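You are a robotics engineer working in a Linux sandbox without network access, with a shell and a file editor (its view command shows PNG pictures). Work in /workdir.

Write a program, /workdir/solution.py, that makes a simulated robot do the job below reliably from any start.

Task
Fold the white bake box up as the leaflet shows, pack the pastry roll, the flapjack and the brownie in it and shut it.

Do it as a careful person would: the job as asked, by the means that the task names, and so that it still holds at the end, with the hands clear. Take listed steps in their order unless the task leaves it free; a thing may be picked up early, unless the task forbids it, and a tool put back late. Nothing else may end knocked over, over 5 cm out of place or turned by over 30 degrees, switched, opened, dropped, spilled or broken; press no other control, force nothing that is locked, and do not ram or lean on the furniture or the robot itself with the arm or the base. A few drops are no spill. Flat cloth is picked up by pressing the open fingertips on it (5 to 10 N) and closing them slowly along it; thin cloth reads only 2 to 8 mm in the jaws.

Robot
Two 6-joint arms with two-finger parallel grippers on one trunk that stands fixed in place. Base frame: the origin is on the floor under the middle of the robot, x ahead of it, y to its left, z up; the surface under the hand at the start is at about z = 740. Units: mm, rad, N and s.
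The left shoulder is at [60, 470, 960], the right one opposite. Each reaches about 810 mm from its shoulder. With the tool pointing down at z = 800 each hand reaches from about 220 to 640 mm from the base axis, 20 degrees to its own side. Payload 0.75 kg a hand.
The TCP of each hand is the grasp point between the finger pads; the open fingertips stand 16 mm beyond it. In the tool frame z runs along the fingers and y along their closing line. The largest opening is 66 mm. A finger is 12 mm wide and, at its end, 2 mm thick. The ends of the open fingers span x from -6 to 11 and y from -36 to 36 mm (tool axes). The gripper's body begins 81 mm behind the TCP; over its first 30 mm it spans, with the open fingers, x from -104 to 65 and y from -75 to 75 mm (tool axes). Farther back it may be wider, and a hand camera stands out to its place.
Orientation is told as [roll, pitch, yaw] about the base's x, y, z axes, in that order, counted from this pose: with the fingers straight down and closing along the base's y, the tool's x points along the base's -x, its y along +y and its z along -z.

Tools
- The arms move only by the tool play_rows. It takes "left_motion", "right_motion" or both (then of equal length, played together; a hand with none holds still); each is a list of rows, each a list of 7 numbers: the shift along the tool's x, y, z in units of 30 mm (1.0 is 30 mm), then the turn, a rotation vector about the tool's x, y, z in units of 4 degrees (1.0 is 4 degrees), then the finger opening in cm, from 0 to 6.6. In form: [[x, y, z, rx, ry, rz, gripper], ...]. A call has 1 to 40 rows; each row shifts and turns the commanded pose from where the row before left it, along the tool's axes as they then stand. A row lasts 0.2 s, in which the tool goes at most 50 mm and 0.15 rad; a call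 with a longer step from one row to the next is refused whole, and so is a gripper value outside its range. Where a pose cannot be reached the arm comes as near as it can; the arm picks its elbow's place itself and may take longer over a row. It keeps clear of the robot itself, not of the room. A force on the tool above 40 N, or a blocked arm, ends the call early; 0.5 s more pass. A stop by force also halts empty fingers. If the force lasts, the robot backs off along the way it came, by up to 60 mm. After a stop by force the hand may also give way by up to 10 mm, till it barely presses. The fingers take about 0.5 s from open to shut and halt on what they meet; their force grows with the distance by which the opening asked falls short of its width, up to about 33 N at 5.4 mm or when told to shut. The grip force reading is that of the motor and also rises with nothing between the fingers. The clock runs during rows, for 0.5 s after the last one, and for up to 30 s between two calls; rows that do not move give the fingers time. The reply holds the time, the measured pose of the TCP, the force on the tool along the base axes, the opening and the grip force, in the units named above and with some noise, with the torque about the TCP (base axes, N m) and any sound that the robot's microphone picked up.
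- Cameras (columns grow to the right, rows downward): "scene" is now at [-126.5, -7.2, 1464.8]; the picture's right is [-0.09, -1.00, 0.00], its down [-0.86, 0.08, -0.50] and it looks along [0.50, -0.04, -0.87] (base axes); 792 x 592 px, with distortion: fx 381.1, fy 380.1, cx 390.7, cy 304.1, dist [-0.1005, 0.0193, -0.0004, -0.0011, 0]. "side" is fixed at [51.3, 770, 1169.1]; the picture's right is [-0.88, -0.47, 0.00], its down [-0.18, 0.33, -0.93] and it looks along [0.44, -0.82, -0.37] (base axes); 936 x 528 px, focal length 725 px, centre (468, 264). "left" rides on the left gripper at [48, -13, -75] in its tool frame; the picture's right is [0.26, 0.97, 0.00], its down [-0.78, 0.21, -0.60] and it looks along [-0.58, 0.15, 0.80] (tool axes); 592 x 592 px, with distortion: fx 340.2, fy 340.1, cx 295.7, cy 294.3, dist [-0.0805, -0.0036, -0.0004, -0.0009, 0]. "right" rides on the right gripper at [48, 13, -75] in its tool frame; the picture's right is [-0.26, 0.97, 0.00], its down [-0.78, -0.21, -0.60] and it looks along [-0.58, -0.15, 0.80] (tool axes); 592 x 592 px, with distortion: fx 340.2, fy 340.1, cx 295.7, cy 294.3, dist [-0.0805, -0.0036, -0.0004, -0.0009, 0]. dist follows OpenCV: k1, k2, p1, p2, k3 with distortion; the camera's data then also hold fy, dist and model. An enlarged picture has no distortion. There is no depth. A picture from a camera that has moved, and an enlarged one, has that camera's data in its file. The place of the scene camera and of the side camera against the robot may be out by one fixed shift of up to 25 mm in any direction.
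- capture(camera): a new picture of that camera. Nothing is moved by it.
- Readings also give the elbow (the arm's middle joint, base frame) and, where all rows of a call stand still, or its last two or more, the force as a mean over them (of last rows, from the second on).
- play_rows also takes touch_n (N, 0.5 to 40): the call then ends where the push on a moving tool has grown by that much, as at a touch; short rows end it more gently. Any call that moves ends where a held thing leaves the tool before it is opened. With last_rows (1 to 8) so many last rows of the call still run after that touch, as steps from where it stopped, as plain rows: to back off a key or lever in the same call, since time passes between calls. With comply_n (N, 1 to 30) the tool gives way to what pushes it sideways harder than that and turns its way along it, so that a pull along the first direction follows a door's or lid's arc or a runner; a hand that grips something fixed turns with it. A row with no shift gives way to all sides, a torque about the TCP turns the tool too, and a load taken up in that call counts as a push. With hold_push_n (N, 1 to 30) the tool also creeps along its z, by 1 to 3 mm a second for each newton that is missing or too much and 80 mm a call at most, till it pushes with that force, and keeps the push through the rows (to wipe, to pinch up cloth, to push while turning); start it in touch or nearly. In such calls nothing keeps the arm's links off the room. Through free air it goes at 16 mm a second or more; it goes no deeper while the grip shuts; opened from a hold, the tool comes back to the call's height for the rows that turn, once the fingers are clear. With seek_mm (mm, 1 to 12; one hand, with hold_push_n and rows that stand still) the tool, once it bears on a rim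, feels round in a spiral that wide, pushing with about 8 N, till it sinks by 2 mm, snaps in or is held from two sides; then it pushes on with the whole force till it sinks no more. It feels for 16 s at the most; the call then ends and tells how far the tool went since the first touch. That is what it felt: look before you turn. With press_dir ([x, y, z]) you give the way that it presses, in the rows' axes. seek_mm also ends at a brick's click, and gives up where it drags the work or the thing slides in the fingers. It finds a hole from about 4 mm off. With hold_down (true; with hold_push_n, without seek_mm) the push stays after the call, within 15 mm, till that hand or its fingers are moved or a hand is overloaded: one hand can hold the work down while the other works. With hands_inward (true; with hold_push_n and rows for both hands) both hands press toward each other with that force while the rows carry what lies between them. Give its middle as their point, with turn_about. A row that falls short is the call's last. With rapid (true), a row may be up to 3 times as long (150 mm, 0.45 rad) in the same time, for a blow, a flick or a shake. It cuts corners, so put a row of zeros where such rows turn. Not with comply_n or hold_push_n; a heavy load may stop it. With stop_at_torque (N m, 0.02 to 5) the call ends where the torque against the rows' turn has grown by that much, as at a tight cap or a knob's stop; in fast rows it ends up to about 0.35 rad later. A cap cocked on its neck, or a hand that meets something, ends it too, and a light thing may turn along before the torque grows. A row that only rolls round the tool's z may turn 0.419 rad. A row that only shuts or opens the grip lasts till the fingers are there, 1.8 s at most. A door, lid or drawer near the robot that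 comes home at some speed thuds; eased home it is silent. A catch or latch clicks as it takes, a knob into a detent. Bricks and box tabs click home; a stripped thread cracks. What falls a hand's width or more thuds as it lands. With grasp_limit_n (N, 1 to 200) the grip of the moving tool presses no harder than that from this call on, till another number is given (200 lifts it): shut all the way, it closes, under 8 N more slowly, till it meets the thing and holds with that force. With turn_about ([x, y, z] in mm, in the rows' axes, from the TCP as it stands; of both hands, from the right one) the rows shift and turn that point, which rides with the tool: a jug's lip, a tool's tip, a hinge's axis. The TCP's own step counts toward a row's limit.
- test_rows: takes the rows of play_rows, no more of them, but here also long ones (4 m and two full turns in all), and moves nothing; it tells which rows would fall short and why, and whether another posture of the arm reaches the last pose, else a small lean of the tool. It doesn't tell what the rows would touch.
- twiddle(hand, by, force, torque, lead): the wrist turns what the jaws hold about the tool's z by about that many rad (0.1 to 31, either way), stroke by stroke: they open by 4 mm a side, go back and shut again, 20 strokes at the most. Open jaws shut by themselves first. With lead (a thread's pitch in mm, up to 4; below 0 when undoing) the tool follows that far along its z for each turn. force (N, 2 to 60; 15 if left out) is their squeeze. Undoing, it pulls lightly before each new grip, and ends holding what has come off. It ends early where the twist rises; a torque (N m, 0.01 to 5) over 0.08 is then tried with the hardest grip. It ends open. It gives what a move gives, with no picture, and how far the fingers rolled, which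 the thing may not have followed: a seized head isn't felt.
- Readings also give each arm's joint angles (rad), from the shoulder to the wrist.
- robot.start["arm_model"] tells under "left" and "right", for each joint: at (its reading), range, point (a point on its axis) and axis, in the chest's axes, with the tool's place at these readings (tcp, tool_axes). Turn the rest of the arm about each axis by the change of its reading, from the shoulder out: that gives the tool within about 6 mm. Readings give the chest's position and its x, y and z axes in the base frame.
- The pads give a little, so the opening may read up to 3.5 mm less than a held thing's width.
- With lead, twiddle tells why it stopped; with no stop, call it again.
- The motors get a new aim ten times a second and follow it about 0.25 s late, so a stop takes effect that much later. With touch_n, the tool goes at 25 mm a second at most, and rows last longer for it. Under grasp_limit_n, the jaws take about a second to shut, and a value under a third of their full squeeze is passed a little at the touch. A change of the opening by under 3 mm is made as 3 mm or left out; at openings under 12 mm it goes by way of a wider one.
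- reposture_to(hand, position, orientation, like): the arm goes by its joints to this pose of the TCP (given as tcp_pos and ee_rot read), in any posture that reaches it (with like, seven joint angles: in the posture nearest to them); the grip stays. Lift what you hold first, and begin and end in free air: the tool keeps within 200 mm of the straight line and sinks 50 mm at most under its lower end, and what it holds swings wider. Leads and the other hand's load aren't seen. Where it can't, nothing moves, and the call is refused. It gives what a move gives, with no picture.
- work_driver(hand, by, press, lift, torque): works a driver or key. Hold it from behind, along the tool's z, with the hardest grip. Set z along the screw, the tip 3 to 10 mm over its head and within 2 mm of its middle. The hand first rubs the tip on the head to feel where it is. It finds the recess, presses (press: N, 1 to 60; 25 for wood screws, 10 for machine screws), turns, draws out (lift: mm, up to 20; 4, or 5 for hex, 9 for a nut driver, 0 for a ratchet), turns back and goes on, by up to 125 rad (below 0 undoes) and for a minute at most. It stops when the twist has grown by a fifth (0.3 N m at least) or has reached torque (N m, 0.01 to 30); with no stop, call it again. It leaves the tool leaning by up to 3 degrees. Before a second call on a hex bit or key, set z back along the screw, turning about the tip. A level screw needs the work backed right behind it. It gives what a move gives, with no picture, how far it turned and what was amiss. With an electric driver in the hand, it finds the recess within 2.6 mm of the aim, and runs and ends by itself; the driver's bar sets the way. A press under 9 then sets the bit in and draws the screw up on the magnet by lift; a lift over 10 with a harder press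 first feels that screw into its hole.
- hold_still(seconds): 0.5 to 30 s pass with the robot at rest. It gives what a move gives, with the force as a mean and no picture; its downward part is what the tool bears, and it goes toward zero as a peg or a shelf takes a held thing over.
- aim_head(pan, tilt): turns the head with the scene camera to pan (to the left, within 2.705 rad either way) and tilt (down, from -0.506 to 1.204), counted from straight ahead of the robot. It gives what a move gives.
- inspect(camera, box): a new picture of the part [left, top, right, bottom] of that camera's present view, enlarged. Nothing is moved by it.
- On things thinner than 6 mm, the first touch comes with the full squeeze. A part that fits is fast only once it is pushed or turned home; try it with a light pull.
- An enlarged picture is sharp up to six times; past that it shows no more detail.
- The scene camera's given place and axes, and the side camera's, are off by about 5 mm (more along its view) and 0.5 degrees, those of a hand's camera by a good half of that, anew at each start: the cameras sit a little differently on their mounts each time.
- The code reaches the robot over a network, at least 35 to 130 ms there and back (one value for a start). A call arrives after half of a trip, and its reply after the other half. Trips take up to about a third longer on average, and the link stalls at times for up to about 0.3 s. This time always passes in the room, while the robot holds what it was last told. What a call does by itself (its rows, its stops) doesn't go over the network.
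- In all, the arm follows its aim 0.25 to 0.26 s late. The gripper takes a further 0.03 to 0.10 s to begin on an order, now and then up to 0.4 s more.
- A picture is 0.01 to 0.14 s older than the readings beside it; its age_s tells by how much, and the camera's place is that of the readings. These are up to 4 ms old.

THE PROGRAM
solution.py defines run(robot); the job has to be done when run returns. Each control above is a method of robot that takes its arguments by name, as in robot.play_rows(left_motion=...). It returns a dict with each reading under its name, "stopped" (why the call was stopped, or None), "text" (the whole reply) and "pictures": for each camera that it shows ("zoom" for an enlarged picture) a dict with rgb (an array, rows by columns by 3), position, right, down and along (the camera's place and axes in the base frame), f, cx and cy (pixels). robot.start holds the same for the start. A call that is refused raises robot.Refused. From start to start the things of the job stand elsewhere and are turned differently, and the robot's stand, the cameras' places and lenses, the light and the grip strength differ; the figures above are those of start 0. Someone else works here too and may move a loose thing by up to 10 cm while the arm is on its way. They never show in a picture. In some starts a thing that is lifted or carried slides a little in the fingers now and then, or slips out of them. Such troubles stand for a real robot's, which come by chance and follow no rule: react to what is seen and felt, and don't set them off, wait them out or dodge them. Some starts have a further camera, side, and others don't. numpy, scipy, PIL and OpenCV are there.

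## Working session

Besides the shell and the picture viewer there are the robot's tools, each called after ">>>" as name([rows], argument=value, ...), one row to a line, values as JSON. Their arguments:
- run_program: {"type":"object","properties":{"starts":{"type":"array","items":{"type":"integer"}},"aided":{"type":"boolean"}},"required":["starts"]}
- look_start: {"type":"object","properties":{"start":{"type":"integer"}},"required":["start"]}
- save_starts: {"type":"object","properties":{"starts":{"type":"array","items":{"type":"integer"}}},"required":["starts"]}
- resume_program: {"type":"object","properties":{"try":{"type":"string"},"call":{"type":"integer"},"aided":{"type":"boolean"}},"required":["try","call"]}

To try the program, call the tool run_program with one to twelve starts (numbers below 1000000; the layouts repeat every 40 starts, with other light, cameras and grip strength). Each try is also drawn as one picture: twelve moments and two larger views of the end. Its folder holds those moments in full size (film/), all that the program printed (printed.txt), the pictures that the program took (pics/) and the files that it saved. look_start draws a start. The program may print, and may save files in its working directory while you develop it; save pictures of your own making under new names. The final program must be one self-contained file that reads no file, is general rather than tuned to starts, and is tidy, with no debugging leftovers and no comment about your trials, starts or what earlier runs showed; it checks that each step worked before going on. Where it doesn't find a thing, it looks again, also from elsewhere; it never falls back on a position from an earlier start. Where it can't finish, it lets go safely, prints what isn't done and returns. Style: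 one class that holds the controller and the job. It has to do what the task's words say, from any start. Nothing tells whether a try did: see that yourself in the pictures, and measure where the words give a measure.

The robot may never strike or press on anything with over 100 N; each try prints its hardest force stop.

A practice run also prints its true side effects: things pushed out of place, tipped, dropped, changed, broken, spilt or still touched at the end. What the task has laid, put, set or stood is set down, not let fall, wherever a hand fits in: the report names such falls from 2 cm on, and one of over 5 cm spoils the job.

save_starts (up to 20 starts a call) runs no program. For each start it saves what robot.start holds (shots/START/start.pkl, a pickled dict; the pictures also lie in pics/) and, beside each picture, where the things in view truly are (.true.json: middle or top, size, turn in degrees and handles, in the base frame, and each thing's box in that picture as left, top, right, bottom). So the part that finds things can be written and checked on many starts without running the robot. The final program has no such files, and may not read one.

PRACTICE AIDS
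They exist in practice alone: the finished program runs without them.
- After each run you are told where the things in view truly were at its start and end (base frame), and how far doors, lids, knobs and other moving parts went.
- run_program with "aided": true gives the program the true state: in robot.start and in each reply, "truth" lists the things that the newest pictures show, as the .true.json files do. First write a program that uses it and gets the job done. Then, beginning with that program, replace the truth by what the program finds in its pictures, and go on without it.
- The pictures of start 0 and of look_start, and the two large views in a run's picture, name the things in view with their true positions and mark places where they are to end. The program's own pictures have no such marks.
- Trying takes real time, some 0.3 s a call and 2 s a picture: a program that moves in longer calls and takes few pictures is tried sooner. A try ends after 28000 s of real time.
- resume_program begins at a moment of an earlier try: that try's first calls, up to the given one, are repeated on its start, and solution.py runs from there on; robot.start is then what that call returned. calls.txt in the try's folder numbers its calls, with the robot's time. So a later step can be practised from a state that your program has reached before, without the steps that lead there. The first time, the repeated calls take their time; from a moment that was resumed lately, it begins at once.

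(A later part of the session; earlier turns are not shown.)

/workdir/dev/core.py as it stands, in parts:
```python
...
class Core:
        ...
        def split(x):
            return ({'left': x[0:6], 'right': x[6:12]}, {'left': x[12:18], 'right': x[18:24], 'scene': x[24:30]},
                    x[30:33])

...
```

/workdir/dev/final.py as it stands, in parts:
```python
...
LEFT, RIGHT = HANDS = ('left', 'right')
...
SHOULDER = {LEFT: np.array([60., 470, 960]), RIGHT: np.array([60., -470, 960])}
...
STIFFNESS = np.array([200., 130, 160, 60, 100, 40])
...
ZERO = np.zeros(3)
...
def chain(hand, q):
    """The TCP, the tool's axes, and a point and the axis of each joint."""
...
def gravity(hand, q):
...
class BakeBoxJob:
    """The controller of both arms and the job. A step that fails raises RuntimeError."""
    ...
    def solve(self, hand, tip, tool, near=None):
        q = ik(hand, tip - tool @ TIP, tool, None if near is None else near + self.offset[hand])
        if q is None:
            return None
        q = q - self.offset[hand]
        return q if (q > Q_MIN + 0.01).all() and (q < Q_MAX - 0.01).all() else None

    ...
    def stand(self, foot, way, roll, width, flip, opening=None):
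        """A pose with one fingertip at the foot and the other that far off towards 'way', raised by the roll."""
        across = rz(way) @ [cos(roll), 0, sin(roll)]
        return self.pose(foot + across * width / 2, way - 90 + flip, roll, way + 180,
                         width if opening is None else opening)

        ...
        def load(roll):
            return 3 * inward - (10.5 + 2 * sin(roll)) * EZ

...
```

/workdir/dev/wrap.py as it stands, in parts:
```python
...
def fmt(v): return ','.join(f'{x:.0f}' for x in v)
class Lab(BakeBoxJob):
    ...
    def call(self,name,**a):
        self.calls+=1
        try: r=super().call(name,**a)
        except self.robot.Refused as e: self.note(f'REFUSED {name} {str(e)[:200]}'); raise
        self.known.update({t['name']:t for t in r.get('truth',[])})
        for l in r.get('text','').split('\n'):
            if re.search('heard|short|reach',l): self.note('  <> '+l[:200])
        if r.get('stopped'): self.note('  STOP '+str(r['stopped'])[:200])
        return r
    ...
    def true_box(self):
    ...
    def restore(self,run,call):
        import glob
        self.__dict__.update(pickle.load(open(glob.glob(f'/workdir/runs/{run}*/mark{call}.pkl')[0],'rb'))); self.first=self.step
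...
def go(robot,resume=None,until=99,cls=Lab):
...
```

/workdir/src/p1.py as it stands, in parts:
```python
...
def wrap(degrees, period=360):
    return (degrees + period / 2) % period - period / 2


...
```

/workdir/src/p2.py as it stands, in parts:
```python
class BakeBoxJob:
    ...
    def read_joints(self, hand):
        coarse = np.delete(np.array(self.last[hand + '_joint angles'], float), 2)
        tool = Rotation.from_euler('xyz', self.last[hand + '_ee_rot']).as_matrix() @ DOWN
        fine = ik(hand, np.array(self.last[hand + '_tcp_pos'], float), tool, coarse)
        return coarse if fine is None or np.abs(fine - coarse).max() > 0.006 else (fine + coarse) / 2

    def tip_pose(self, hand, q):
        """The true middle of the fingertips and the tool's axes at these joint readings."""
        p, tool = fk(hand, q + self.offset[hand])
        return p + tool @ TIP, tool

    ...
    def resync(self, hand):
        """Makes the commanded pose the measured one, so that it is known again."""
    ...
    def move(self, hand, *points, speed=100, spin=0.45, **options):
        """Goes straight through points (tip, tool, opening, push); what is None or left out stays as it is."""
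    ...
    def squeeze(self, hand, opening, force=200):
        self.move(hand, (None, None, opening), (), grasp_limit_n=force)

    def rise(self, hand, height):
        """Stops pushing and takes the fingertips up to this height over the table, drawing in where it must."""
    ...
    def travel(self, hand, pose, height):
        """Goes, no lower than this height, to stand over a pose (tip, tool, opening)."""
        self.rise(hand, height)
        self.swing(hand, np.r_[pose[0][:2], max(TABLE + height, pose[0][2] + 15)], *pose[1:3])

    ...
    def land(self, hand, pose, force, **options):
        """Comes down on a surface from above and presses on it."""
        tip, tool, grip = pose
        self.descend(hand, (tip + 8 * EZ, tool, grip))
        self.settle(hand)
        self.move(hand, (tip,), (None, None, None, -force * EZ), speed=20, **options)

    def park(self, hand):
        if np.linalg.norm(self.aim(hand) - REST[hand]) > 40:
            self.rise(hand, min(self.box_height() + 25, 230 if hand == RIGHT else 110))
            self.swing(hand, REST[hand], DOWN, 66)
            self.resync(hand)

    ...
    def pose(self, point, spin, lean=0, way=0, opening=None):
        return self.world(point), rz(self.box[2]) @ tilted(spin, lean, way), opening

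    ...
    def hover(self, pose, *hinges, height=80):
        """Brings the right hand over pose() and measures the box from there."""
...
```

>>> run_program(starts=[7], aided=true)

```text
start 7: the program ran to its end; ended at 599 s after 279 calls; force stops 6, the hardest at 40 N; side effects: none; picture: runs/051_start7/film.png
truly, at the start (base frame, mm): white bake box middle [437.0, -79.0, 741.0], turned 153.0 degrees; pastry roll middle [352.0, 209.0, 758.0], turned 114.0 degrees; white bake box inside top [436.0, -80.0, 743.0], turned 153.0 degrees; flapjack middle [422.0, 235.0, 755.0], turned 105.0 degrees; brownie middle [495.0, 262.0, 756.0], turned 118.0 degrees; white bake box right side middle [333.0, -26.0, 741.0], turned to 0.0 degrees (shut 90.0, open 0.0); white bake box right back ear middle [288.0, -114.0, 741.0], turned to 0.0 degrees (shut 90.0, open 0.0); white bake box back wall middle [392.0, -168.0, 741.0], turned to -0.0 degrees (shut 90.0, open 0.0); baking sheet middle [422.0, 235.0, 744.0], turned 110.0 degrees; white bake box right front ear middle [378.0, 63.0, 741.0], turned to -0.0 degrees (shut 90.0, open 0.0); white bake box right lid wing middle [252.0, -206.0, 741.0], turned to 0.0 degrees (shut 90.0, open 0.0); white bake box front wall middle [482.0, 10.0, 741.0], turned to -0.0 degrees (shut 90.0, open 0.0); white bake box lid middle [349.0, -252.0, 741.0], turned to 0.0 degrees (shut 90.0, open 0.0); white bake box wall top middle [495.0, 36.0, 741.0], turned to -0.0 degrees (shut 90.0, open 0.0); white bake box left side middle [541.0, -132.0, 741.0], turned to 0.0 degrees (shut 90.0, open 0.0); white bake box left back ear middle [496.0, -220.0, 741.0], turned to 0.0 degrees (shut 90.0, open 0.0)
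truly, at the end (base frame, mm): white bake box middle [515.0, -106.0, 741.0], turned 152.0 degrees; pastry roll middle [352.0, 209.0, 758.0], turned 114.0 degrees; white bake box inside top [514.0, -107.0, 743.0], turned 152.0 degrees; flapjack middle [422.0, 235.0, 755.0], turned 105.0 degrees; brownie middle [495.0, 262.0, 756.0], turned 118.0 degrees; white bake box lid flap middle [383.0, -358.0, 742.0], turned to 0.0 degrees (shut 90.0, open 0.0); orange t-shirt middle [584.0, 554.0, 775.0], its own corners (two of the hem, then the upper outer ends) [[644.0, 578.0, 741.0], [593.0, 531.0, 741.0], [478.0, 565.0, 741.0], [560.0, 593.0, 741.0]], the middle of its top edge [568.0, 575.0, 817.0], 17% lying open; baking sheet middle [422.0, 235.0, 744.0], turned 110.0 degrees; white bake box lid middle [425.0, -278.0, 742.0], turned to -0.0 degrees (shut 90.0, open 0.0); white bake box left lid wing middle [518.0, -330.0, 742.0], turned to 0.1 degrees (shut 90.0, open 0.0); lens cloth middle [537.0, -776.0, 756.0], its own corners [[509.0, -702.0, 741.0], [517.0, -783.0, 741.0], [601.0, -892.0, 741.0], [479.0, -802.0, 741.0]], 24% lying open; white bake box right lid wing middle [329.0, -232.0, 742.0], turned to 0.1 degrees (shut 90.0, open 0.0)
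truly, parts that move: white bake box right side turns from 90 (shut) to 0 (open) degrees: 0 at the start, 0 to 67.2 on the way, 35.2 at the end; white bake box right back ear turns from 90 (shut) to 0 (open) degrees: 0 at the start, 0 to 0.1 on the way, 0 at the end; white bake box back wall turns from 90 (shut) to 0 (open) degrees: -0 at the start, -0.1 to 0.7 on the way, 0 at the end; white bake box right front ear turns from 90 (shut) to 0 (open) degrees: -0 at the start, -0 to 0.1 on the way, 0.1 at the end; white bake box right lid wing turns from 90 (shut) to 0 (open) degrees: 0 at the start, 0 to 0.1 on the way, 0.1 at the end; white bake box front wall turns from 90 (shut) to 0 (open) degrees: -0 at the start, -0 to 0.7 on the way, 0.6 at the end; white bake box lid turns from 90 (shut) to 0 (open) degrees: 0 at the start, -0.8 to 0.1 on the way, -0 at the end; white bake box wall top turns from 90 (shut) to 0 (open) degrees: -0 at the start, -0.2 to -0 on the way, -0.2 at the end
[99] trying again, as stopped in row 6 (right hand): the force on the tool passed its limit at 40 N (the readings are from after the stop); the commanded pose is now the measured one
[136] trying again, as stopped in row 2 (right hand): the force on the tool passed its limit at 40 N (the readings are from after the stop); the commanded pose is now the measured one
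[193] trying again, as stopped in row 2 (right hand): the force on the tool passed its limit at 40 N (the readings are from after the stop); the commanded pose is now the measured one
[218] trying again, as stopped in row 1 (right hand): the force on the tool passed its limit at 40 N (the readings are from after the stop); the commanded pose is now the measured one
[243] trying again, as stopped in row 2 (right hand): the force on the tool passed its limit at 40 N (the readings are from after the stop); the commanded pose is now the measured one
[265] trying again, as stopped in row 2 (right hand): the force on the tool passed its limit at 40 N (the readings are from after the stop); the commanded pose is now the measured one
[275] stopped, as 12 tries did not do it; not done: fold up the nearer side, slide the box within reach of both arms, measure both arms, fold up the other side, fold in the right ears, fold in the left ears
ended at step 2 call 279 time 598.8
```

```bash
cd /workdir; ./lg 051 40 140 v
```

```text
[43] ~swing<park<calibrate: box 437,-79,-27 err 0,-14,-0.2 | r 91,-478,210 lag -1,0,2 w66 g0
[45] look 1/1: box 437,-79,-27 err 0,-14,-0.2
[45] calib s258 r144 r136 r123 r88 r111 r111 fingers [56]
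[45] right off [0.1, 0.3, -0.3, -1.0, 1.3, 2.2] cam [0.4, 0.7, -3.3]
[45] scene -4,14,-10: box 437,-79,-27 err -4,0,-0.2
[45] = end: box 437,-79,-27 err -4,0,-0.2
[45] === 2 fold up the nearer side t=114
[45] * try (crease)
[48] ~swing<travel<hover: box 437,-79,-27 err -3,0,-0.2 | r -116,-0,80 lag 2,3,1 w66 g0
[50] look r 1/1: box 437,-79,-27 err -4,-1,-0.1
[51] ~descend<land: box 437,-79,-27 err -4,-1,-0.1 | r -116,-0,10 lag -1,2,0 w66 g0
[53] ~land<pry: box 437,-79,-27 err -4,-1,-0.1 | r -116,-0,2 lag -1,-1,-1 w66 g0
[54] ~pry<act: box 436,-78,-27 err -3,-1,-0.2 | r -113,0,2 lag -2,-1,-1 w59 g4
[55] ~pry<act: box 436,-78,-27 err -3,-1,-0.2 | r -113,-0,7 lag 1,-1,-2 w52 g0
[56] ~pry<act: box 436,-78,-27 err -3,-1,-0.2 | r -109,0,5 lag -0,-1,-1 w48 g0
[57] ~squeeze<pry: box 440,-80,-27 err -7,1,0.1 | r -109,0,5 lag -2,-0,0 w66 g0
[58] ~pry<act: box 439,-80,-27 err -6,1,0.0 | r -116,-0,3 lag 2,-1,0 w66 g0
[59] ~rise<travel: box 439,-80,-27 err -6,1,0.0 | r -116,-0,80 lag 2,3,1 w66 g0
[60] ~swing<travel<hover: box 439,-80,-27 err -6,1,0.0 | r -116,0,80 lag 2,3,2 w66 g0
[62] look RS r 1/1/1: box 439,-80,-27 err -4,-1,-0.4
[62] * try (crease)
[63] ~descend<land: box 439,-80,-27 err -4,-1,-0.4 | r -116,-0,9 lag 1,-0,-0 w66 g0
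[67] ~land<pry: box 439,-80,-27 err -4,-1,-0.4 | r -116,-0,1 lag -1,3,0 w66 g0
[68] ~pry<act: box 439,-79,-27 err -3,-2,-0.5 | r -113,0,1 lag -9,3,-0 w54 g6
[69] ~pry<act: box 440,-80,-27 err -4,-1,-0.6 | r -110,0,6 lag -5,2,-2 w45 g0
[70] ~pry<act: box 440,-80,-27 err -4,-1,-0.6 | r -106,0,4 lag -7,2,-1 w42 g0
[71] ~squeeze<pry: box 442,-81,-27 err -7,0,-0.6 | r -106,0,4 lag -10,3,0 w66 g0
[72] ~pry<act: box 442,-81,-27 err -6,0,-0.6 | r -116,0,3 lag -0,1,0 w66 g0
[73] ~rise<travel: box 442,-81,-27 err -6,0,-0.6 | r -116,-0,80 lag 0,2,3 w66 g0
[74] ~swing<travel<hover: box 442,-81,-27 err -6,0,-0.6 | r -117,0,80 lag -0,2,5 w66 g0
[76] look RS r 1/1/1: box 442,-81,-27 err -4,-1,-0.1
[76] * try (crease)
[77] ~descend<land: box 442,-81,-27 err -4,-1,-0.1 | r -116,-0,10 lag -1,-0,3 w66 g0
[79] ~land<pry: box 442,-81,-27 err -4,-1,-0.1 | r -116,-0,2 lag -0,1,-1 w66 g0
[80] ~pry<act: box 442,-81,-27 err -4,-1,-0.1 | r -113,0,2 lag 1,1,-1 w56 g7
[81] ~pry<act: box 442,-81,-27 err -4,-1,-0.1 RS10 | r -111,-0,6 lag 0,0,-1 w56 g6
[82] ~pry<act: box 442,-81,-27 err -4,-1,-0.2 RS25 | r -109,0,12 lag -1,1,-0 w55 g6
[84] ~pry<act: box 443,-82,-27 err -5,-0,-0.2 RS13 | r -111,-0,8 lag -2,0,-1 w52 g3
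[85] ~squeeze<pry: box 445,-82,-27 err -7,0,-0.2 RS11 | r -111,-0,8 lag -4,1,0 w65 g0
[86] ~pry<act: box 445,-82,-27 err -7,0,-0.2 | r -116,-0,3 lag -1,2,1 w66 g0
[87] ~rise<travel: box 445,-82,-27 err -7,0,-0.2 | r -116,0,80 lag 0,2,2 w66 g0
[88] ~swing<travel<hover: box 445,-82,-27 err -7,0,-0.2 | r -116,0,80 lag 0,2,2 w66 g0
[90] look RS r 1/1/1: box 445,-82,-27 err -4,-1,-0.0
[90] * try (crease)
[91] ~descend<land: box 445,-82,-27 err -4,-1,-0.0 | r -116,0,10 lag -0,1,2 w66 g0
[93] ~land<pry: box 445,-82,-27 err -4,-1,-0.0 | r -116,-0,2 lag -1,-2,-1 w66 g0
[94] ~pry<act: box 445,-82,-27 err -4,-1,-0.0 | r -112,0,2 lag 1,-2,-1 w56 g8
[95] ~pry<act: box 445,-82,-27 err -4,-1,-0.0 RS21 | r -110,0,6 lag -0,-3,-1 w55 g6
[96] ~pry<act: box 445,-82,-27 err -4,-1,-0.0 RS38 | r -107,-0,13 lag -1,-2,-1 w54 g6
[97] ~pry<act: box 445,-82,-27 err -4,-1,-0.0 RS55 | r -103,-0,19 lag -1,-2,-0 w51 g6
[98] STOP stopped in row 6 (right hand): the force on the tool passed its limit at 40 N (the readings are from after the stop); the commanded pose is now the measured one
[99] ~pry<act: box 448,-83,-27 err -8,-0,-0.0 RS62 | r -102,-1,22 lag 0,0,0 w46 g6
[99] TROUBLE stopped in row 6 (right hand): the force on the tool passed its limit at 40 N (the readings are from after the stop); the commanded pose is now the measured one
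[101] ~squeeze<withdraw: box 448,-83,-27 err -8,-0,-0.0 | l -370,465,209 lag 1,0,1 w66 g0
[103] ~squeeze<withdraw: box 449,-83,-27 err -8,-0,-0.0 RS32 | r -102,-1,22 lag -1,1,3 w55 g0
[104] ~rise<park: box 449,-83,-27 err -8,-0,-0.0 | r -102,-1,42 lag -1,1,0 w56 g0
[107] ~swing<park<withdraw: box 449,-83,-27 err -8,-0,0.0 | r 91,-489,210 lag -0,1,1 w66 g0
[109] look RS .96/.96/.96: box 449,-83,-27 err -4,-0,-0.1
[109] * try (crease)
[112] ~swing<travel<hover: box 449,-83,-27 err -4,-0,-0.2 | r -117,0,80 lag -1,-2,-1 w66 g0
[114] look r .96/.96: box 449,-83,-27 err -4,-1,-0.2
[115] ~descend<land: box 449,-83,-27 err -4,-1,-0.2 | r -111,0,10 lag -3,-3,-1 w62 g0
[119] ~land<pry: box 449,-83,-27 err -4,-1,-0.2 | r -111,0,2 lag 1,3,-1 w62 g0
[120] ~pry<act: box 449,-83,-27 err -4,-1,-0.2 RS35 | r -107,0,2 lag 3,2,-1 w48 g2
[121] <> right hand out of reach, approached as far as the arm can: row 1 (row 1: the arm can't take that pose from this posture; short by 0.0 mm and 0.07 rad)
[122] ~squeeze<pry: box 449,-83,-27 err -4,-1,-0.2 RS32 | r -104,2,1 lag 0,0,0 w62 g0
[123] ~pry<act: box 448,-83,-27 err -3,-1,-0.2 | r -111,0,3 lag 0,1,2 w62 g0
[124] ~rise<travel: box 448,-83,-27 err -3,-1,-0.2 | r -111,0,80 lag 0,0,3 w62 g0
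[125] ~swing<travel<hover: box 448,-83,-27 err -3,-1,-0.2 | r -117,0,80 lag -2,-0,3 w66 g0
[127] look RS r .96/.96/.96: box 448,-83,-27 err -4,-1,-0.1
[127] * try (crease)
[128] ~descend<land: box 448,-83,-27 err -4,-1,-0.1 | r -109,0,17 lag -0,-1,0 w66 g0
[129] ~land<stroke: box 448,-83,-27 err -4,-1,-0.1 | r -109,0,9 lag 0,-1,-1 w65 g0
[130] ~stroke<act: box 448,-83,-27 err -4,-1,-0.1 RS41 | r -104,0,12 lag 0,-1,-1 w58 g0
[131] ~stroke<act: box 448,-83,-27 err -4,-1,-0.1 RS60 | r -99,-0,19 lag -0,-1,-1 w54 g3
[132] STOP stopped in row 4 (right hand): the held thing left the tool; the commanded pose is now the measured one
[134] ~stroke<act: box 454,-86,-27 err -10,2,-0.1 RS62 | r -93,-0,20 lag -7,-0,-0 w45 g4
[135] STOP stopped in row 2 (right hand): the force on the tool passed its limit at 40 N (the readings are from after the stop); the commanded pose is now the measured one
[136] ~stroke<act: box 456,-86,-27 err -13,2,-0.0 RS67 | r -98,1,25 lag 0,0,0 w35 g7
[136] TROUBLE stopped in row 2 (right hand): the force on the tool passed its limit at 40 N (the readings are from after the stop); the commanded pose is now the measured one
[138] ~squeeze<withdraw: box 456,-86,-27 err -12,2,0.1 | l -371,467,211 lag 0,-1,0 w66 g0
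[140] ~squeeze<withdraw: box 457,-87,-27 err -13,3,0.1 RS36 | r -97,2,25 lag 0,2,3 w45 g0
```

```bash
cd /workdir; cat > /tmp/a.py <<'EOF'
import sys; sys.path.insert(0,'/workdir/dev')
from final import *
import pickle,glob
np.set_printoptions(precision=2,suppress=True,linewidth=200)
for n in (45,62,90,109,127):
    d=pickle.load(open(f'runs/051_start7/mark{n}.pkl','rb')); print(n,d['last']['right_joint angles'],d['goal']['right'],d['last']['right_contact_force'],d['bias']['right'].round(3).tolist())
d=pickle.load(open(f'runs/051_start7/mark90.pkl','rb'))
class R:
    class Refused(Exception): pass
r=R(); r.start=d['last']; j=BakeBoxJob(r); j.__dict__.update(d)
for flip in (0,180):
  q=None
  for roll in range(0,55,9):
    p=j.stand(np.array([-83,0,3.]),180,roll,50,flip); q=j.solve(RIGHT,*p[:2],q); print(flip,roll,q, None if q is None else (np.linalg.norm(chain(RIGHT,q)[2][3]-SHOULDER[RIGHT]).round(), chain(RIGHT,q)[2][2].round()))
EOF
python /tmp/a.py; ls runs/051_start7/film; sed -n 95,100p runs/051_start7/calls.txt
```

```text
45 [-0.353, -0.288, 0.0, 2.185, -0.002, 1.23, -0.356] [-0.35 -0.29  2.19 -0.    1.23 -0.36] [2.4, -1.0, 5.8] [[0.001, -0.004, 0.012, 0.005, -0.003, 0.0], [-0.003, -0.008, 0.009, 0.001, -0.006, 0.0]]
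62 [1.019, 0.724, 0.0, 1.206, 0.021, 1.185, -0.105] [ 1.02  0.72  1.22  0.02  1.18 -0.11] [0.2, 1.3, -6.2] [[0.001, -0.004, 0.012, 0.005, -0.003, 0.0], [-0.003, -0.008, 0.011, 0.001, -0.006, 0.0]]
90 [1.014, 0.717, 0.0, 1.216, 0.017, 1.176, -0.119] [ 1.01  0.72  1.22  0.02  1.18 -0.12] [-1.0, -1.3, -7.2] [[0.001, -0.004, 0.012, 0.001, -0.003, 0.0], [0.001, -0.005, 0.006, 0.001, -0.006, 0.0]]
109 [-0.354, -0.283, 0.0, 2.187, 0.019, 1.211, -0.393] [-0.35 -0.28  2.19  0.02  1.21 -0.39] [0.2, 0.1, 2.6] [[0.001, -0.004, 0.012, 0.001, -0.003, 0.0], [0.001, -0.005, 0.009, 0.001, -0.006, 0.0]]
127 [1.002, 0.717, 0.0, 1.213, 0.021, 1.183, -0.133] [ 1.    0.73  1.21  0.02  1.18 -0.13] [12.3, 19.1, -2.3] [[0.001, -0.004, 0.003, 0.001, 0.003, 0.0], [-0.002, -0.001, -0.001, 0.001, 0.003, 0.0]]
0 0 [ 0.99  0.85  1.25  0.02  1.02 -0.15] (np.float64(523.0), array([ 205., -248., 1113.]))
0 9 [ 0.93  0.86  1.22  0.19  1.07 -0.29] (np.float64(528.0), array([ 220., -256., 1110.]))
0 18 [ 0.87  0.89  1.17  0.35  1.15 -0.42] (np.float64(535.0), array([ 236., -263., 1101.]))
0 27 [ 0.81  0.94  1.11  0.49  1.25 -0.52] (np.float64(544.0), array([ 252., -269., 1088.]))
0 36 [ 0.75  1.01  1.03  0.62  1.36 -0.58] (np.float64(554.0), array([ 268., -275., 1070.]))
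0 45 [ 0.71  1.09  0.93  0.73  1.48 -0.62] (np.float64(566.0), array([ 284., -280., 1046.]))
0 54 [ 0.67  1.19  0.81  0.84  1.61 -0.63] (np.float64(578.0), array([ 297., -284., 1016.]))
180 0 [0.99 0.83 1.3  0.02 0.99 2.99] (np.float64(516.0), array([ 203., -252., 1119.]))
180 9 [0.93 0.84 1.27 0.19 1.04 2.84] (np.float64(521.0), array([ 218., -260., 1116.]))
180 18 [0.86 0.87 1.23 0.35 1.12 2.71] (np.float64(528.0), array([ 234., -267., 1108.]))
180 27 [0.8  0.92 1.16 0.49 1.22 2.61] (np.float64(536.0), array([ 251., -273., 1095.]))
180 36 [0.75 0.98 1.09 0.62 1.34 2.54] (np.float64(547.0), array([ 267., -278., 1078.]))
180 45 [0.7  1.06 0.99 0.73 1.46 2.49] (np.float64(559.0), array([ 282., -283., 1055.]))
180 54 [0.66 1.15 0.88 0.84 1.59 2.48] (np.float64(571.0), array([ 296., -287., 1026.]))
00_0s.png
01_33s.png
02_64s.png
03_96s.png
04_130s.png
05_164s.png
06_206s.png
07_262s.png
08_332s.png
09_390s.png
10_494s.png
11_599s.png
95 199.3 s play_rows
96 201.1 s play_rows
97 203.3 s play_rows
98 205.7 s play_rows
99 206.6 s reposture_to
100 207.3 s reposture_to
```

View /workdir/runs/051_start7/film.png

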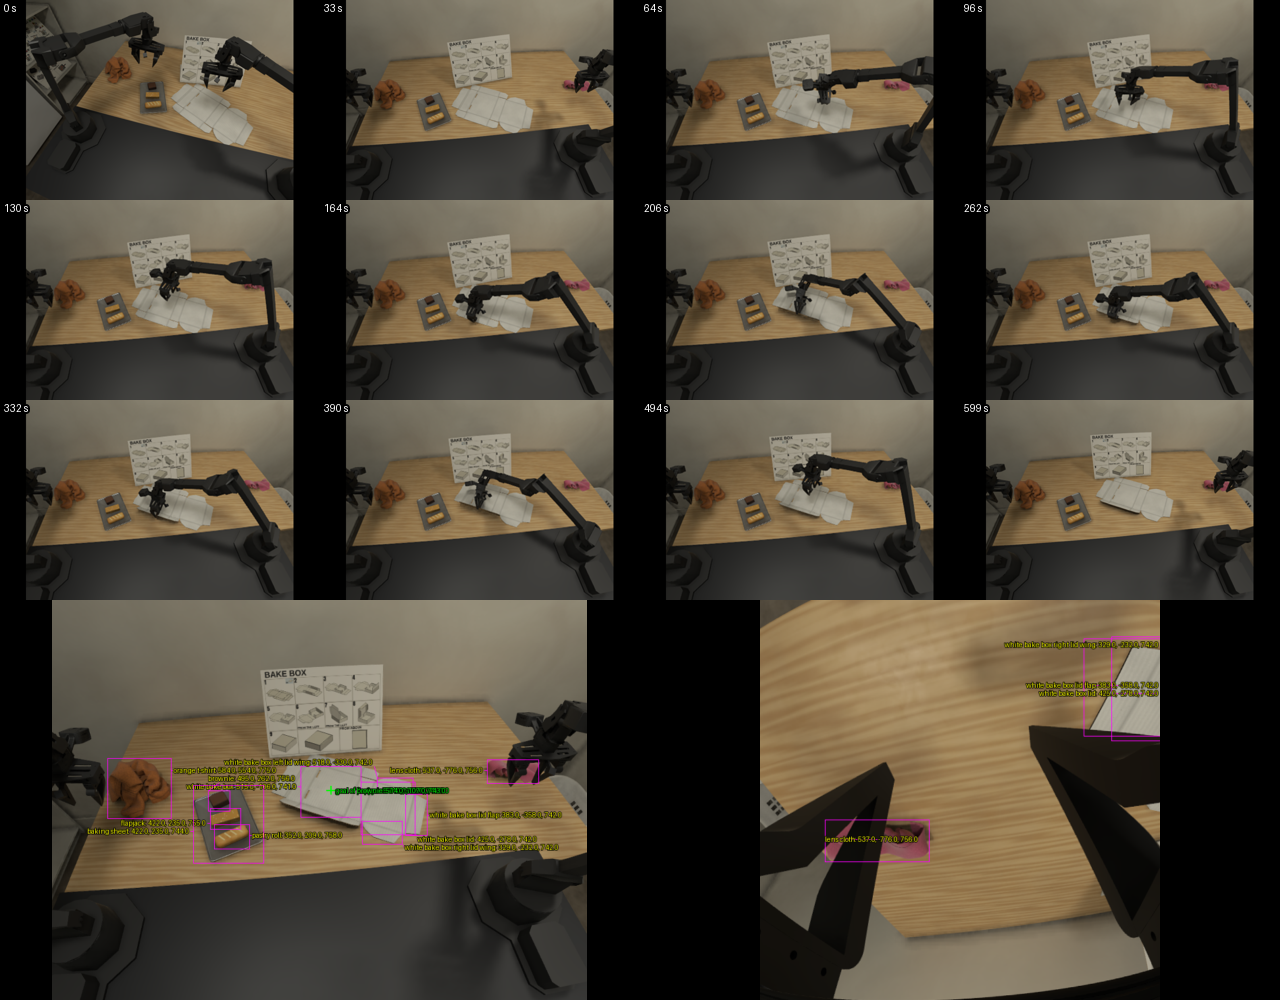

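```bash
cd /workdir; python - <<'EOF'
s=open('dev/wrap.py').read()
s=s.replace("""        if r.get('stopped'): self.note""","""        h='left' if 'left_motion' in a or a.get('hand')=='left' else 'right'
        if name in('play_rows','reposture_to'):
            with open('trace.txt','a') as f: print(self.calls,name[:4],h[0],len(a.get(h+'_motion',())),'q',np.round(self.read_joints(h),3).tolist(),'sent-q',np.round((self.sent[h]-self.read_joints(h))*1000).astype(int).tolist(),'F',fmt(self.last[h+'_contact_force']),'T',self.last[h+'_wrist_torque'],file=f)
        if r.get('stopped'): self.note""")
open('dev/wrap.py','w').write(s)
EOF
cat > solution.py <<'EOF'
import sys; sys.path.insert(0,'/workdir/dev')
from wrap import *
class X(Lab):
    def insist(self,done,act,tries=4): return super().insist(done,act,2)
def run(robot):
    go(robot,('051',90),until=2,cls=X)
EOF
```

```text
(no output)
```

>>> resume_program(try="051_start7", call=90, aided=true)

```text
start 7: the program ran to its end; ended at 253 s after 34 calls; force stops 0; side effects: none; picture: runs/052_start7/film.png
truly, at the start (base frame, mm): white bake box middle [437.0, -79.0, 741.0], turned 153.0 degrees; pastry roll middle [352.0, 209.0, 758.0], turned 114.0 degrees; white bake box inside top [436.0, -80.0, 743.0], turned 153.0 degrees; flapjack middle [422.0, 235.0, 755.0], turned 105.0 degrees; brownie middle [495.0, 262.0, 756.0], turned 118.0 degrees; white bake box right side middle [333.0, -26.0, 741.0], turned to 0.0 degrees (shut 90.0, open 0.0); white bake box right back ear middle [288.0, -114.0, 741.0], turned to 0.0 degrees (shut 90.0, open 0.0); white bake box back wall middle [392.0, -168.0, 741.0], turned to -0.0 degrees (shut 90.0, open 0.0); baking sheet middle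 [422.0, 235.0, 744.0], turned 110.0 degrees; white bake box right front ear middle [378.0, 63.0, 741.0], turned to -0.0 degrees (shut 90.0, open 0.0); white bake box right lid wing middle [252.0, -206.0, 741.0], turned to 0.0 degrees (shut 90.0, open 0.0); white bake box front wall middle [482.0, 10.0, 741.0], turned to -0.0 degrees (shut 90.0, open 0.0); white bake box lid middle [349.0, -252.0, 741.0], turned to 0.0 degrees (shut 90.0, open 0.0); white bake box wall top middle [495.0, 36.0, 741.0], turned to -0.0 degrees (shut 90.0, open 0.0); white bake box left side middle [541.0, -132.0, 741.0], turned to 0.0 degrees (shut 90.0, open 0.0); white bake box left back ear middle [496.0, -220.0, 741.0], turned to 0.0 degrees (shut 90.0, open 0.0)
truly, at the end (base frame, mm): white bake box middle [450.0, -82.0, 741.0], turned 153.0 degrees; pastry roll middle [352.0, 209.0, 758.0], turned 114.0 degrees; white bake box inside top [449.0, -83.0, 743.0], turned 153.0 degrees; flapjack middle [422.0, 235.0, 755.0], turned 105.0 degrees; brownie middle [495.0, 262.0, 756.0], turned 118.0 degrees; white bake box lid flap middle [320.0, -335.0, 741.0], turned to -0.0 degrees (shut 90.0, open 0.0); orange t-shirt middle [584.0, 554.0, 775.0], its own corners (two of the hem, then the upper outer ends) [[644.0, 578.0, 741.0], [593.0, 531.0, 741.0], [478.0, 565.0, 741.0], [560.0, 593.0, 741.0]], the middle of its top edge [568.0, 575.0, 817.0], 17% lying open; baking sheet middle [422.0, 235.0, 744.0], turned 110.0 degrees; white bake box left lid wing middle [454.0, -306.0, 742.0], turned to -0.0 degrees (shut 90.0, open 0.0); white bake box lid middle [361.0, -255.0, 742.0], turned to -0.0 degrees (shut 90.0, open 0.0); lens cloth middle [537.0, -776.0, 756.0], its own corners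 [[509.0, -702.0, 741.0], [517.0, -783.0, 741.0], [601.0, -892.0, 741.0], [479.0, -802.0, 741.0]], 24% lying open; white bake box right lid wing middle [265.0, -209.0, 742.0], turned to 0.0 degrees (shut 90.0, open 0.0)
truly, parts that move: white bake box right side turns from 90 (shut) to 0 (open) degrees: 0 at the start, 0 to 60.6 on the way, 31.4 at the end; white bake box right back ear turns from 90 (shut) to 0 (open) degrees: 0 at the start, 0 to 0.1 on the way, 0.1 at the end; white bake box back wall turns from 90 (shut) to 0 (open) degrees: -0 at the start, -0 to 0.1 on the way, 0 at the end; white bake box right front ear turns from 90 (shut) to 0 (open) degrees: -0 at the start, -0 to 0.1 on the way, 0.1 at the end; white bake box right lid wing turns from 90 (shut) to 0 (open) degrees: 0 at the start, 0 to 0 on the way, 0 at the end; white bake box front wall turns from 90 (shut) to 0 (open) degrees: -0 at the start, -0 to 0.3 on the way, 0.2 at the end; white bake box lid turns from 90 (shut) to 0 (open) degrees: 0 at the start, -0.1 to 0 on the way, -0 at the end; white bake box wall top turns from 90 (shut) to 0 (open) degrees: -0 at the start, -0 to -0 on the way, -0 at the end
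[116] stopped, as 2 tries did not do it; not done: fold up the nearer side
ended at step 2 call 124 time 252.9
```

```bash
cd /workdir; cat runs/052*/trace.txt | cut -c1-170; ./lg 052
```

```text
91 play r 7 q [1.026, 0.831, 1.259, -0.034, 1.021, -0.081] sent-q [3, -7, 8, -3, -8, 0] F 3,5,5 T [-0.23, 0.23, -0.01]
92 play r 2 q [1.026, 0.832, 1.266, -0.035, 1.016, -0.082] sent-q [3, -8, 3, -2, -4, 0] F 3,5,4 T [-0.3, 0.26, -0.07]
93 play r 5 q [1.026, 0.845, 1.271, -0.031, 1.005, -0.083] sent-q [4, 27, 11, -6, -8, 3] F -7,-10,18 T [0.5, 0.09, 0.08]
94 play r 4 q [1.023, 0.849, 1.263, -0.031, 1.013, -0.091] sent-q [-14, 27, 11, -15, -13, -6] F -12,-8,22 T [-0.12, 0.21, -0.13]
95 play r 5 q [0.949, 0.853, 1.242, 0.154, 1.05, -0.255] sent-q [-7, 35, -1, -6, -3, -3] F -13,-12,22 T [-0.12, -0.7, 0.0]
96 play r 6 q [0.846, 0.908, 1.156, 0.41, 1.19, -0.456] sent-q [-15, 37, 1, -9, -10, -12] F -17,-14,24 T [-0.21, -0.75, -0.04]
97 play r 6 q [0.749, 1.01, 1.033, 0.634, 1.372, -0.593] sent-q [-10, 38, -5, -24, -12, -3] F -20,-15,26 T [-0.16, -0.48, -0.09]
98 play r 6 q [0.686, 1.145, 0.865, 0.798, 1.566, -0.636] sent-q [-14, 33, 4, -27, -24, -4] F -24,-16,28 T [-0.09, -0.41, -0.09]
100 play r 5 q [0.824, 0.932, 1.127, 0.471, 1.228, -0.493] sent-q [-1, -28, 15, -18, -16, 0] F 10,14,5 T [-0.2, 0.31, 0.08]
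101 play r 2 q [0.829, 0.924, 1.128, 0.466, 1.227, -0.489] sent-q [-6, -20, 15, -13, -14, -4] F -3,1,5 T [0.09, -0.05, -0.1]
102 play r 5 q [1.005, 0.845, 1.249, 0.026, 1.021, -0.131] sent-q [6, -51, 15, -10, -16, 4] F 12,18,-6 T [-0.28, 0.26, 0.02]
103 play r 5 q [1.005, 0.722, 1.204, 0.021, 1.188, -0.127] sent-q [6, -55, 6, -5, -11, 0] F -1,-2,-8 T [0.35, -0.1, 0.02]
104 play r 2 q [1.007, 0.72, 1.205, 0.021, 1.189, -0.126] sent-q [6, -53, 8, -5, -13, 1] F 5,9,-6 T [0.0, 0.13, -0.02]
107 play r 7 q [1.011, 0.842, 1.244, -0.04, 1.033, -0.086] sent-q [3, -7, 3, 0, -10, -4] F 2,1,5 T [-0.27, 0.25, -0.04]
108 play r 6 q [1.01, 0.858, 1.244, -0.037, 1.02, -0.09] sent-q [3, 25, 16, -3, -13, 1] F -4,-9,20 T [0.3, 0.34, 0.12]
109 play r 4 q [1.005, 0.861, 1.238, -0.042, 1.026, -0.1] sent-q [-13, 26, 12, -6, -16, -5] F -15,-13,20 T [-0.04, -0.57, -0.02]
110 play r 2 q [1.005, 0.861, 1.238, -0.038, 1.027, -0.101] sent-q [-13, 27, 13, -10, -16, -5] F -2,-2,-0 T [-0.09, -0.05, 0.01]
111 repo r 0 q [1.005, 0.861, 1.236, -0.039, 1.027, -0.101] sent-q [-13, 26, 14, -9, -17, -5] F -1,0,8 T [-0.09, 0.19, 0.0]
112 play r 1 q [0.99, 0.858, 1.236, 0.014, 1.023, -0.143] sent-q [-2, -52, -9, 8, -6, -3] F -1,-1,-6 T [-0.12, -0.01, 0.01]
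113 play r 5 q [0.987, 0.73, 1.204, 0.021, 1.179, -0.147] sent-q [0, -51, -18, 1, 8, 1] F -2,-2,-6 T [0.26, -0.26, 0.01]
114 play r 2 q [1.0, 0.725, 1.207, 0.022, 1.179, -0.136] sent-q [4, -47, -3, 0, 5, 9] F 11,16,-4 T [0.01, -0.13, 0.02]
117 repo l 0 q [-0.112, -0.242, 2.155, 0.002, 1.236, -0.111] sent-q [2, -9, -4, -1, -2, 0] F 0,1,4 T [0.02, 0.0, 0.01]
118 play l 2 q [-0.112, -0.242, 2.154, 0.003, 1.237, -0.112] sent-q [0, -9, -12, -1, -1, 1] F -8,-2,-6 T [0.09, -0.31, 0.0]
119 repo r 0 q [1.0, 0.729, 1.209, 0.023, 1.18, -0.136] sent-q [4, -51, -5, 0, 4, 10] F 0,0,4 T [0.06, -0.01, 0.01]
120 play r 2 q [1.0, 0.729, 1.214, 0.023, 1.172, -0.137] sent-q [1, -30, -9, 1, 3, 0] F 9,12,-0 T [-0.33, 0.19, -0.02]
121 play r 35 q [0.417, 0.295, 1.626, 0.016, 1.193, -0.25] sent-q [-4, -47, 9, 3, 0, -2] F 15,8,-2 T [0.1, -0.36, -0.02]
122 play r 35 q [-0.169, -0.149, 2.055, 0.016, 1.204, -0.363] sent-q [-4, -28, 2, 1, 3, 0] F 13,-2,1 T [-0.08, -0.14, -0.01]
123 play r 11 q [-0.351, -0.286, 2.187, 0.015, 1.211, -0.401] sent-q [-6, -26, 2, 1, 1, 3] F 11,-3,2 T [0.09, -0.04, -0.01]
124 repo r 0 q [-0.353, -0.286, 2.189, 0.015, 1.211, -0.401] sent-q [-4, -26, 0, 1, 1, 4] F -1,-1,3 T [0.03, -0.07, 0.02]
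[90] === 2 fold up the nearer side t=191
[90] * try (crease)
[106] look RS r .96/.96/.96: box 450,-83,-27 err -4,-1,-0.2
[106] * try (crease)
[110] <> right hand out of reach, approached as far as the arm can: row 1 (row 1: the arm can't take that pose from this posture; short by 0.0 mm and 0.052 rad)
[116] look RS r .96/.96/.96: box 450,-82,-27 err -4,-1,-0.3
```

```bash
cd /workdir; cat > dev/an13.py <<'EOF'
import sys,glob; sys.path.insert(0,'/workdir/dev')
from final import *
np.set_printoptions(precision=1,suppress=True,linewidth=200)
for l in open(glob.glob(f'runs/{sys.argv[1]}*/trace.txt')[0]):
    n,kind,h,_=l.split()[:4]; h='left' if h=='l' else 'right'
    if not int(sys.argv[2])<=int(n)<=int(sys.argv[3]): continue
    q,d,T=(np.array(eval(x)) for x in re.findall(r'\[[^\]]*\]',l)); F=np.array(eval(l.split('F ')[1].split(' T')[0]),float)
    p,tool,pts,ax=chain(h,q); tau=-(np.cross(ax,(p-pts)/1000)@F+ax@T); sag=np.array([0,3,4,15,0,0])*gravity(h,q)
    print(n,kind,h[0],'tau',tau,'implied',(tau/STIFFNESS*1000-sag).round(),'sent',d)
EOF
python dev/an13.py 052 0 200; sed -n 108,113p runs/052*/calls.txt; grep -n "out of reach" runs/0[234]*/printed.txt | cut -c1-220 | head
```

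```text
91 play r tau [-0.   3.4  3.1 -0.   0.9 -0. ] implied [-0.  1.  7. -1.  9. -0.] sent [ 3 -7  8 -3 -8  0]
92 play r tau [ 0.   2.8  2.7 -0.1  0.8 -0.1] implied [ 0. -3.  5. -1.  8. -2.] sent [ 3 -8  3 -2 -4  0]
93 play r tau [-0.4  7.4  0.7 -0.3 -2.   0.1] implied [ -2.  32.  -8.  -6. -20.   2.] sent [ 4 27 11 -6 -8  3]
94 play r tau [-3.   8.7  0.9 -1.1 -2.7 -0.1] implied [-15.  42.  -7. -19. -27.  -3.] sent [-14  27  11 -15 -13  -6]
95 play r tau [-2.3  8.5 -0.  -0.3 -3.2  0. ] implied [-12.  40. -12.  -5. -32.   1.] sent [-7 35 -1 -6 -3 -3]
96 play r tau [-3.4  8.7 -0.8 -0.8 -4.6  0. ] implied [-17.  42. -17. -10. -46.   1.] sent [-15  37   1  -9 -10 -12]
97 play r tau [-4.2  9.  -1.1 -1.4 -6.  -0. ] implied [-21.  43. -19. -19. -60.  -0.] sent [-10  38  -5 -24 -12  -3]
98 play r tau [-5.5  9.3 -1.1 -2.  -7.2  0. ] implied [-27.  44. -19. -28. -72.   1.] sent [-14  33   4 -27 -24  -4]
100 play r tau [ 0.2  5.5  6.3 -1.5  2.7 -0.1] implied [  1.  16.  27. -21.  27.  -2.] sent [ -1 -28  15 -18 -16   0]
101 play r tau [-1.5  2.5  0.9 -0.9 -0.4 -0. ] implied [ -8.  -7.  -7. -11.  -4.  -1.] sent [ -6 -20  15 -13 -14  -4]
102 play r tau [0.3 0.7 5.6 0.  3.9 0. ] implied [  2. -20.  23.   0.  39.   0.] sent [  6 -51  15 -10 -16   4]
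103 play r tau [ 0.1 -4.2 -2.6 -0.  -0.1  0. ] implied [  0. -57. -30.   0.  -1.   1.] sent [  6 -55   6  -5 -11   0]
104 play r tau [-0.2 -2.   1.3 -0.2  2.  -0. ] implied [ -1. -40.  -5.  -3.  20.  -1.] sent [  6 -53   8  -5 -13   1]
107 play r tau [ 0.6  2.7  1.6  0.2  0.  -0. ] implied [ 3. -5. -2.  2.  0. -1.] sent [  3  -7   3   0 -10  -4]
108 play r tau [ 0.7  8.7  1.9 -0.  -1.8  0.1] implied [  3.  42.  -1.  -0. -18.   3.] sent [  3  25  16  -3 -13   1]
109 play r tau [-2.9  7.  -1.2 -0.5 -3.5 -0. ] implied [-14.  29. -20.  -8. -35.  -1.] sent [-13  26  12  -6 -16  -5]
110 play r tau [-0.3 -0.6 -1.  -0.  -0.6  0. ] implied [ -2. -30. -19.  -1.  -6.   0.] sent [-13  27  13 -10 -16  -5]
111 repo r tau [-0.4  4.   1.7 -0.2 -0.3  0. ] implied [-2.  5. -2. -3. -3.  0.] sent [-13  26  14  -9 -17  -5]
112 play r tau [-0.2 -3.6 -2.2  0.  -0.4  0. ] implied [ -1. -53. -26.   1.  -4.   0.] sent [ -2 -52  -9   8  -6  -3]
113 play r tau [-0.3 -3.2 -2.2 -0.  -0.2  0. ] implied [ -2. -49. -27.   0.  -2.   0.] sent [  0 -51 -18   1   8   1]
114 play r tau [0.4 0.3 4.9 0.2 3.9 0. ] implied [  2. -22.  17.   4.  39.   1.] sent [  4 -47  -3   0   5   9]
117 repo l tau [ 0.3  1.1  1.2  0.2  0.  -0. ] implied [ 1. -1. -6.  3.  0. -0.] sent [ 2 -9 -4 -1 -2  0]
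118 play l tau [-0.3 -1.2 -3.8 -0.2 -1.3  0. ] implied [ -1. -19. -37.  -2. -13.   0.] sent [  0  -9 -12  -1  -1   1]
119 repo r tau [-0.   2.2  1.2 -0.   0.1  0. ] implied [-0. -8. -6. -0.  1.  0.] sent [  4 -51  -5   0   4  10]
120 play r tau [ 0.7  1.5  4.2  0.2  2.6 -0. ] implied [  3. -13.  13.   3.  26.  -1.] sent [  1 -30  -9   1   3   0]
121 play r tau [-0.5  0.1  4.9 -0.2  3.7 -0. ] implied [ -2. -18.  17.  -3.  37.  -0.] sent [ -4 -47   9   3   0  -2]
122 play r tau [-0.   0.4  4.4 -0.   2.8 -0. ] implied [-0. -8. 14.  0. 28. -0.] sent [ -4 -28   2   1   3   0]
123 play r tau [-0.2  0.4  4.  -0.3  2.3 -0. ] implied [-1. -5. 11. -4. 23. -0.] sent [ -6 -26   2   1   1   3]
124 repo r tau [ 0.3  0.8  0.7  0.2 -0.   0. ] implied [ 2. -2. -9.  4. -0.  0.] sent [ -4 -26   0   1   1   4]
108 221.7 s play_rows
109 223.1 s play_rows
110 225.3 s play_rows
111 226.2 s reposture_to
112 226.9 s play_rows
113 228.5 s play_rows
runs/043_start16/printed.txt:8:  <523> right hand out of reach, approached as far as the arm can: row 6 (row 6: the arm would meet the robot's body; short by 10.0 mm and 0.0 rad)
```

```bash
cd /workdir; cat > solution.py <<'EOF'
import sys; sys.path.insert(0,'/workdir/dev')
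from wrap import *
def run(robot):
    j=Lab(robot); j.restore('051',90); h=RIGHT
    P=j.pose((0,-20,70),90,opening=66)
    def probe(tag):
        j.move(h,(P[0]+[-20,-20,40],P[1],66,ZERO),P,(),speed=70)
        print(j.calls,tag,((j.read_joints(h)-j.goal[h])*1000).round(), j.last['right_contact_force'])
    probe('first'); probe('again')
    for k in range(2):
        j.resync(h); probe('resync'); 
    j.move(h,(P[0]+[0,0,60],)); j.resync(h); probe('resync after up')
    j.park(h); j.travel(h,P,80); probe('park')
    for f in (6,10,14):
        j.land(h,j.pose((0,-20,3),90,opening=50),f); print(j.last['right_contact_force']); j.squeeze(h,40,8);  print(j.last['right_contact_force']); j.squeeze(h,62); print(j.last['right_contact_force'],j.last['text'][-200:] if 'reach' in j.last['text'] else ''); j.rise(h,60); probe(f'pressed {f}')
    j.resync(h); probe('resync')
EOF
```

```text
(no output)
```

>>> resume_program(try="051_start7", call=90, aided=true)

```text
start 7: the program ran to its end; ended at 299 s after 45 calls; force stops 0; side effects: none; picture: runs/053_start7/film.png
truly, at the start (base frame, mm): white bake box middle [437.0, -79.0, 741.0], turned 153.0 degrees; pastry roll middle [352.0, 209.0, 758.0], turned 114.0 degrees; white bake box inside top [436.0, -80.0, 743.0], turned 153.0 degrees; flapjack middle [422.0, 235.0, 755.0], turned 105.0 degrees; brownie middle [495.0, 262.0, 756.0], turned 118.0 degrees; white bake box right side middle [333.0, -26.0, 741.0], turned to 0.0 degrees (shut 90.0, open 0.0); white bake box right back ear middle [288.0, -114.0, 741.0], turned to 0.0 degrees (shut 90.0, open 0.0); white bake box back wall middle [392.0, -168.0, 741.0], turned to -0.0 degrees (shut 90.0, open 0.0); baking sheet middle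 [422.0, 235.0, 744.0], turned 110.0 degrees; white bake box right front ear middle [378.0, 63.0, 741.0], turned to -0.0 degrees (shut 90.0, open 0.0); white bake box right lid wing middle [252.0, -206.0, 741.0], turned to 0.0 degrees (shut 90.0, open 0.0); white bake box front wall middle [482.0, 10.0, 741.0], turned to -0.0 degrees (shut 90.0, open 0.0); white bake box lid middle [349.0, -252.0, 741.0], turned to 0.0 degrees (shut 90.0, open 0.0); white bake box wall top middle [495.0, 36.0, 741.0], turned to -0.0 degrees (shut 90.0, open 0.0); white bake box left side middle [541.0, -132.0, 741.0], turned to 0.0 degrees (shut 90.0, open 0.0); white bake box left back ear middle [496.0, -220.0, 741.0], turned to 0.0 degrees (shut 90.0, open 0.0)
truly, at the end (base frame, mm): white bake box middle [444.0, -82.0, 741.0], turned 153.0 degrees; pastry roll middle [352.0, 209.0, 758.0], turned 114.0 degrees; white bake box inside top [444.0, -84.0, 743.0], turned 153.0 degrees; flapjack middle [422.0, 235.0, 755.0], turned 105.0 degrees; brownie middle [495.0, 262.0, 756.0], turned 118.0 degrees; white bake box back wall middle [399.0, -171.0, 742.0], turned to 0.1 degrees (shut 90.0, open 0.0); white bake box right side middle [340.0, -30.0, 746.0], turned to 10.8 degrees (shut 90.0, open 0.0); white bake box front wall middle [489.0, 7.0, 742.0], turned to 0.2 degrees (shut 90.0, open 0.0); white bake box left side middle [549.0, -135.0, 742.0], turned to 0.1 degrees (shut 90.0, open 0.0); white bake box right back ear middle [296.0, -118.0, 746.0], turned to 0.1 degrees (shut 90.0, open 0.0); white bake box left back ear middle [504.0, -224.0, 742.0], turned to 0.1 degrees (shut 90.0, open 0.0); white bake box wall top middle [502.0, 32.0, 742.0], turned to -0.0 degrees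 (shut 90.0, open 0.0); white bake box right front ear middle [385.0, 59.0, 746.0], turned to 0.1 degrees (shut 90.0, open 0.0); white bake box left front ear middle [594.0, -46.0, 742.0], turned to 0.3 degrees (shut 90.0, open 0.0); white bake box lid middle [357.0, -256.0, 742.0], turned to -0.1 degrees (shut 90.0, open 0.0); white bake box inner wall middle [515.0, 58.0, 742.0], turned to -0.0 degrees (shut 90.0, open 0.0)
truly, parts that move: white bake box right side turns from 90 (shut) to 0 (open) degrees: 0 at the start, 0 to 10.8 on the way, 10.8 at the end; white bake box right back ear turns from 90 (shut) to 0 (open) degrees: 0 at the start, 0 to 0.1 on the way, 0.1 at the end; white bake box back wall turns from 90 (shut) to 0 (open) degrees: -0 at the start, -0 to 0.1 on the way, 0.1 at the end; white bake box right front ear turns from 90 (shut) to 0 (open) degrees: -0 at the start, -0 to 0.1 on the way, 0.1 at the end; white bake box right lid wing turns from 90 (shut) to 0 (open) degrees: 0 at the start, 0 to 0 on the way, 0 at the end; white bake box front wall turns from 90 (shut) to 0 (open) degrees: -0 at the start, -0 to 0.2 on the way, 0.2 at the end; white bake box lid turns from 90 (shut) to 0 (open) degrees: 0 at the start, -0.1 to 0 on the way, -0.1 at the end; white bake box wall top turns from 90 (shut) to 0 (open) degrees: -0 at the start, -0 to -0 on the way, -0 at the end
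91 first [-3.  3. -8. -4.  4. -3.] [-14.3, -13.6, 2.3]
92 again [ -5.   6. -10.  -1.   6.  -5.] [-13.8, -12.2, 1.9]
94 resync [ 1.  3. -2.  2. -1. -2.] [-12.7, -13.3, 1.7]
96 resync [-3. -1.  1. -2. -4. -4.] [-13.6, -12.4, 2.0]
99 resync after up [ 8. -4.  5.  3.  1.  9.] [-13.0, -12.8, 2.2]
107 park [ 7. -1. -0.  3.  1. 11.] [-14.3, -12.4, 2.2]
[-10.9, -12.0, 13.0]
[2.7, 2.1, 13.4]
[-4.1, -5.5, 0.4] 
116 pressed 6 [-3.  2.  2.  3. -6.  3.] [-13.3, -12.6, 1.5]
[5.7, 4.9, 23.3]
[-2.4, -3.3, 21.4]
[-1.3, -0.3, 7.9] 
124 pressed 10 [-1. -2.  3.  3. -3. -6.] [-12.9, -12.1, 2.1]
[7.5, 7.6, 26.1]
[-1.0, -1.8, 25.0]
[6.0, 7.8, 28.6] 
133 pressed 14 [ 3. -4.  5.  3.  1. -1.] [-12.0, -13.3, 0.9]
135 resync [ -3. -10.  10.  -5.   4.  -5.] [-12.6, -13.1, 2.1]
```

```bash
cd /workdir; cat > solution.py <<'EOF'
import sys; sys.path.insert(0,'/workdir/dev')
from wrap import *
def run(robot):
    j=Lab(robot); j.restore('051',45); h=RIGHT
    for foot,spin,op,f,sp,d in (((0,-30),90,66,8,60,(-10,-70)),((0,-30),90,0,8,60,(-10,-70)),((0,-30),90,66,4,60,(10,70)),((0,-30),90,66,13,60,(-10,-70)),((0,-195),90,66,8,60,(10,70)),((0,-30),0,66,8,120,(-10,-70))):
        P=lambda:j.pose((*foot,3),spin,opening=op)
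        j.hover(P,height=60); j.land(h,P(),f); b=j.true_box(); a=j.tip_pose(h,j.read_joints(h))[0]
        j.move(h,(P()[0]+[*d,0],),speed=sp); b2=j.true_box(); a2=j.tip_pose(h,j.read_joints(h))[0]
        print(foot,spin,op,f,sp,'hand',a2-a,'box',None if b2 is None or b is None else b2-b, j.last['right_contact_force']); j.box[:2]+=d; j.rise(h,50)
EOF
```

```text
(no output)
```

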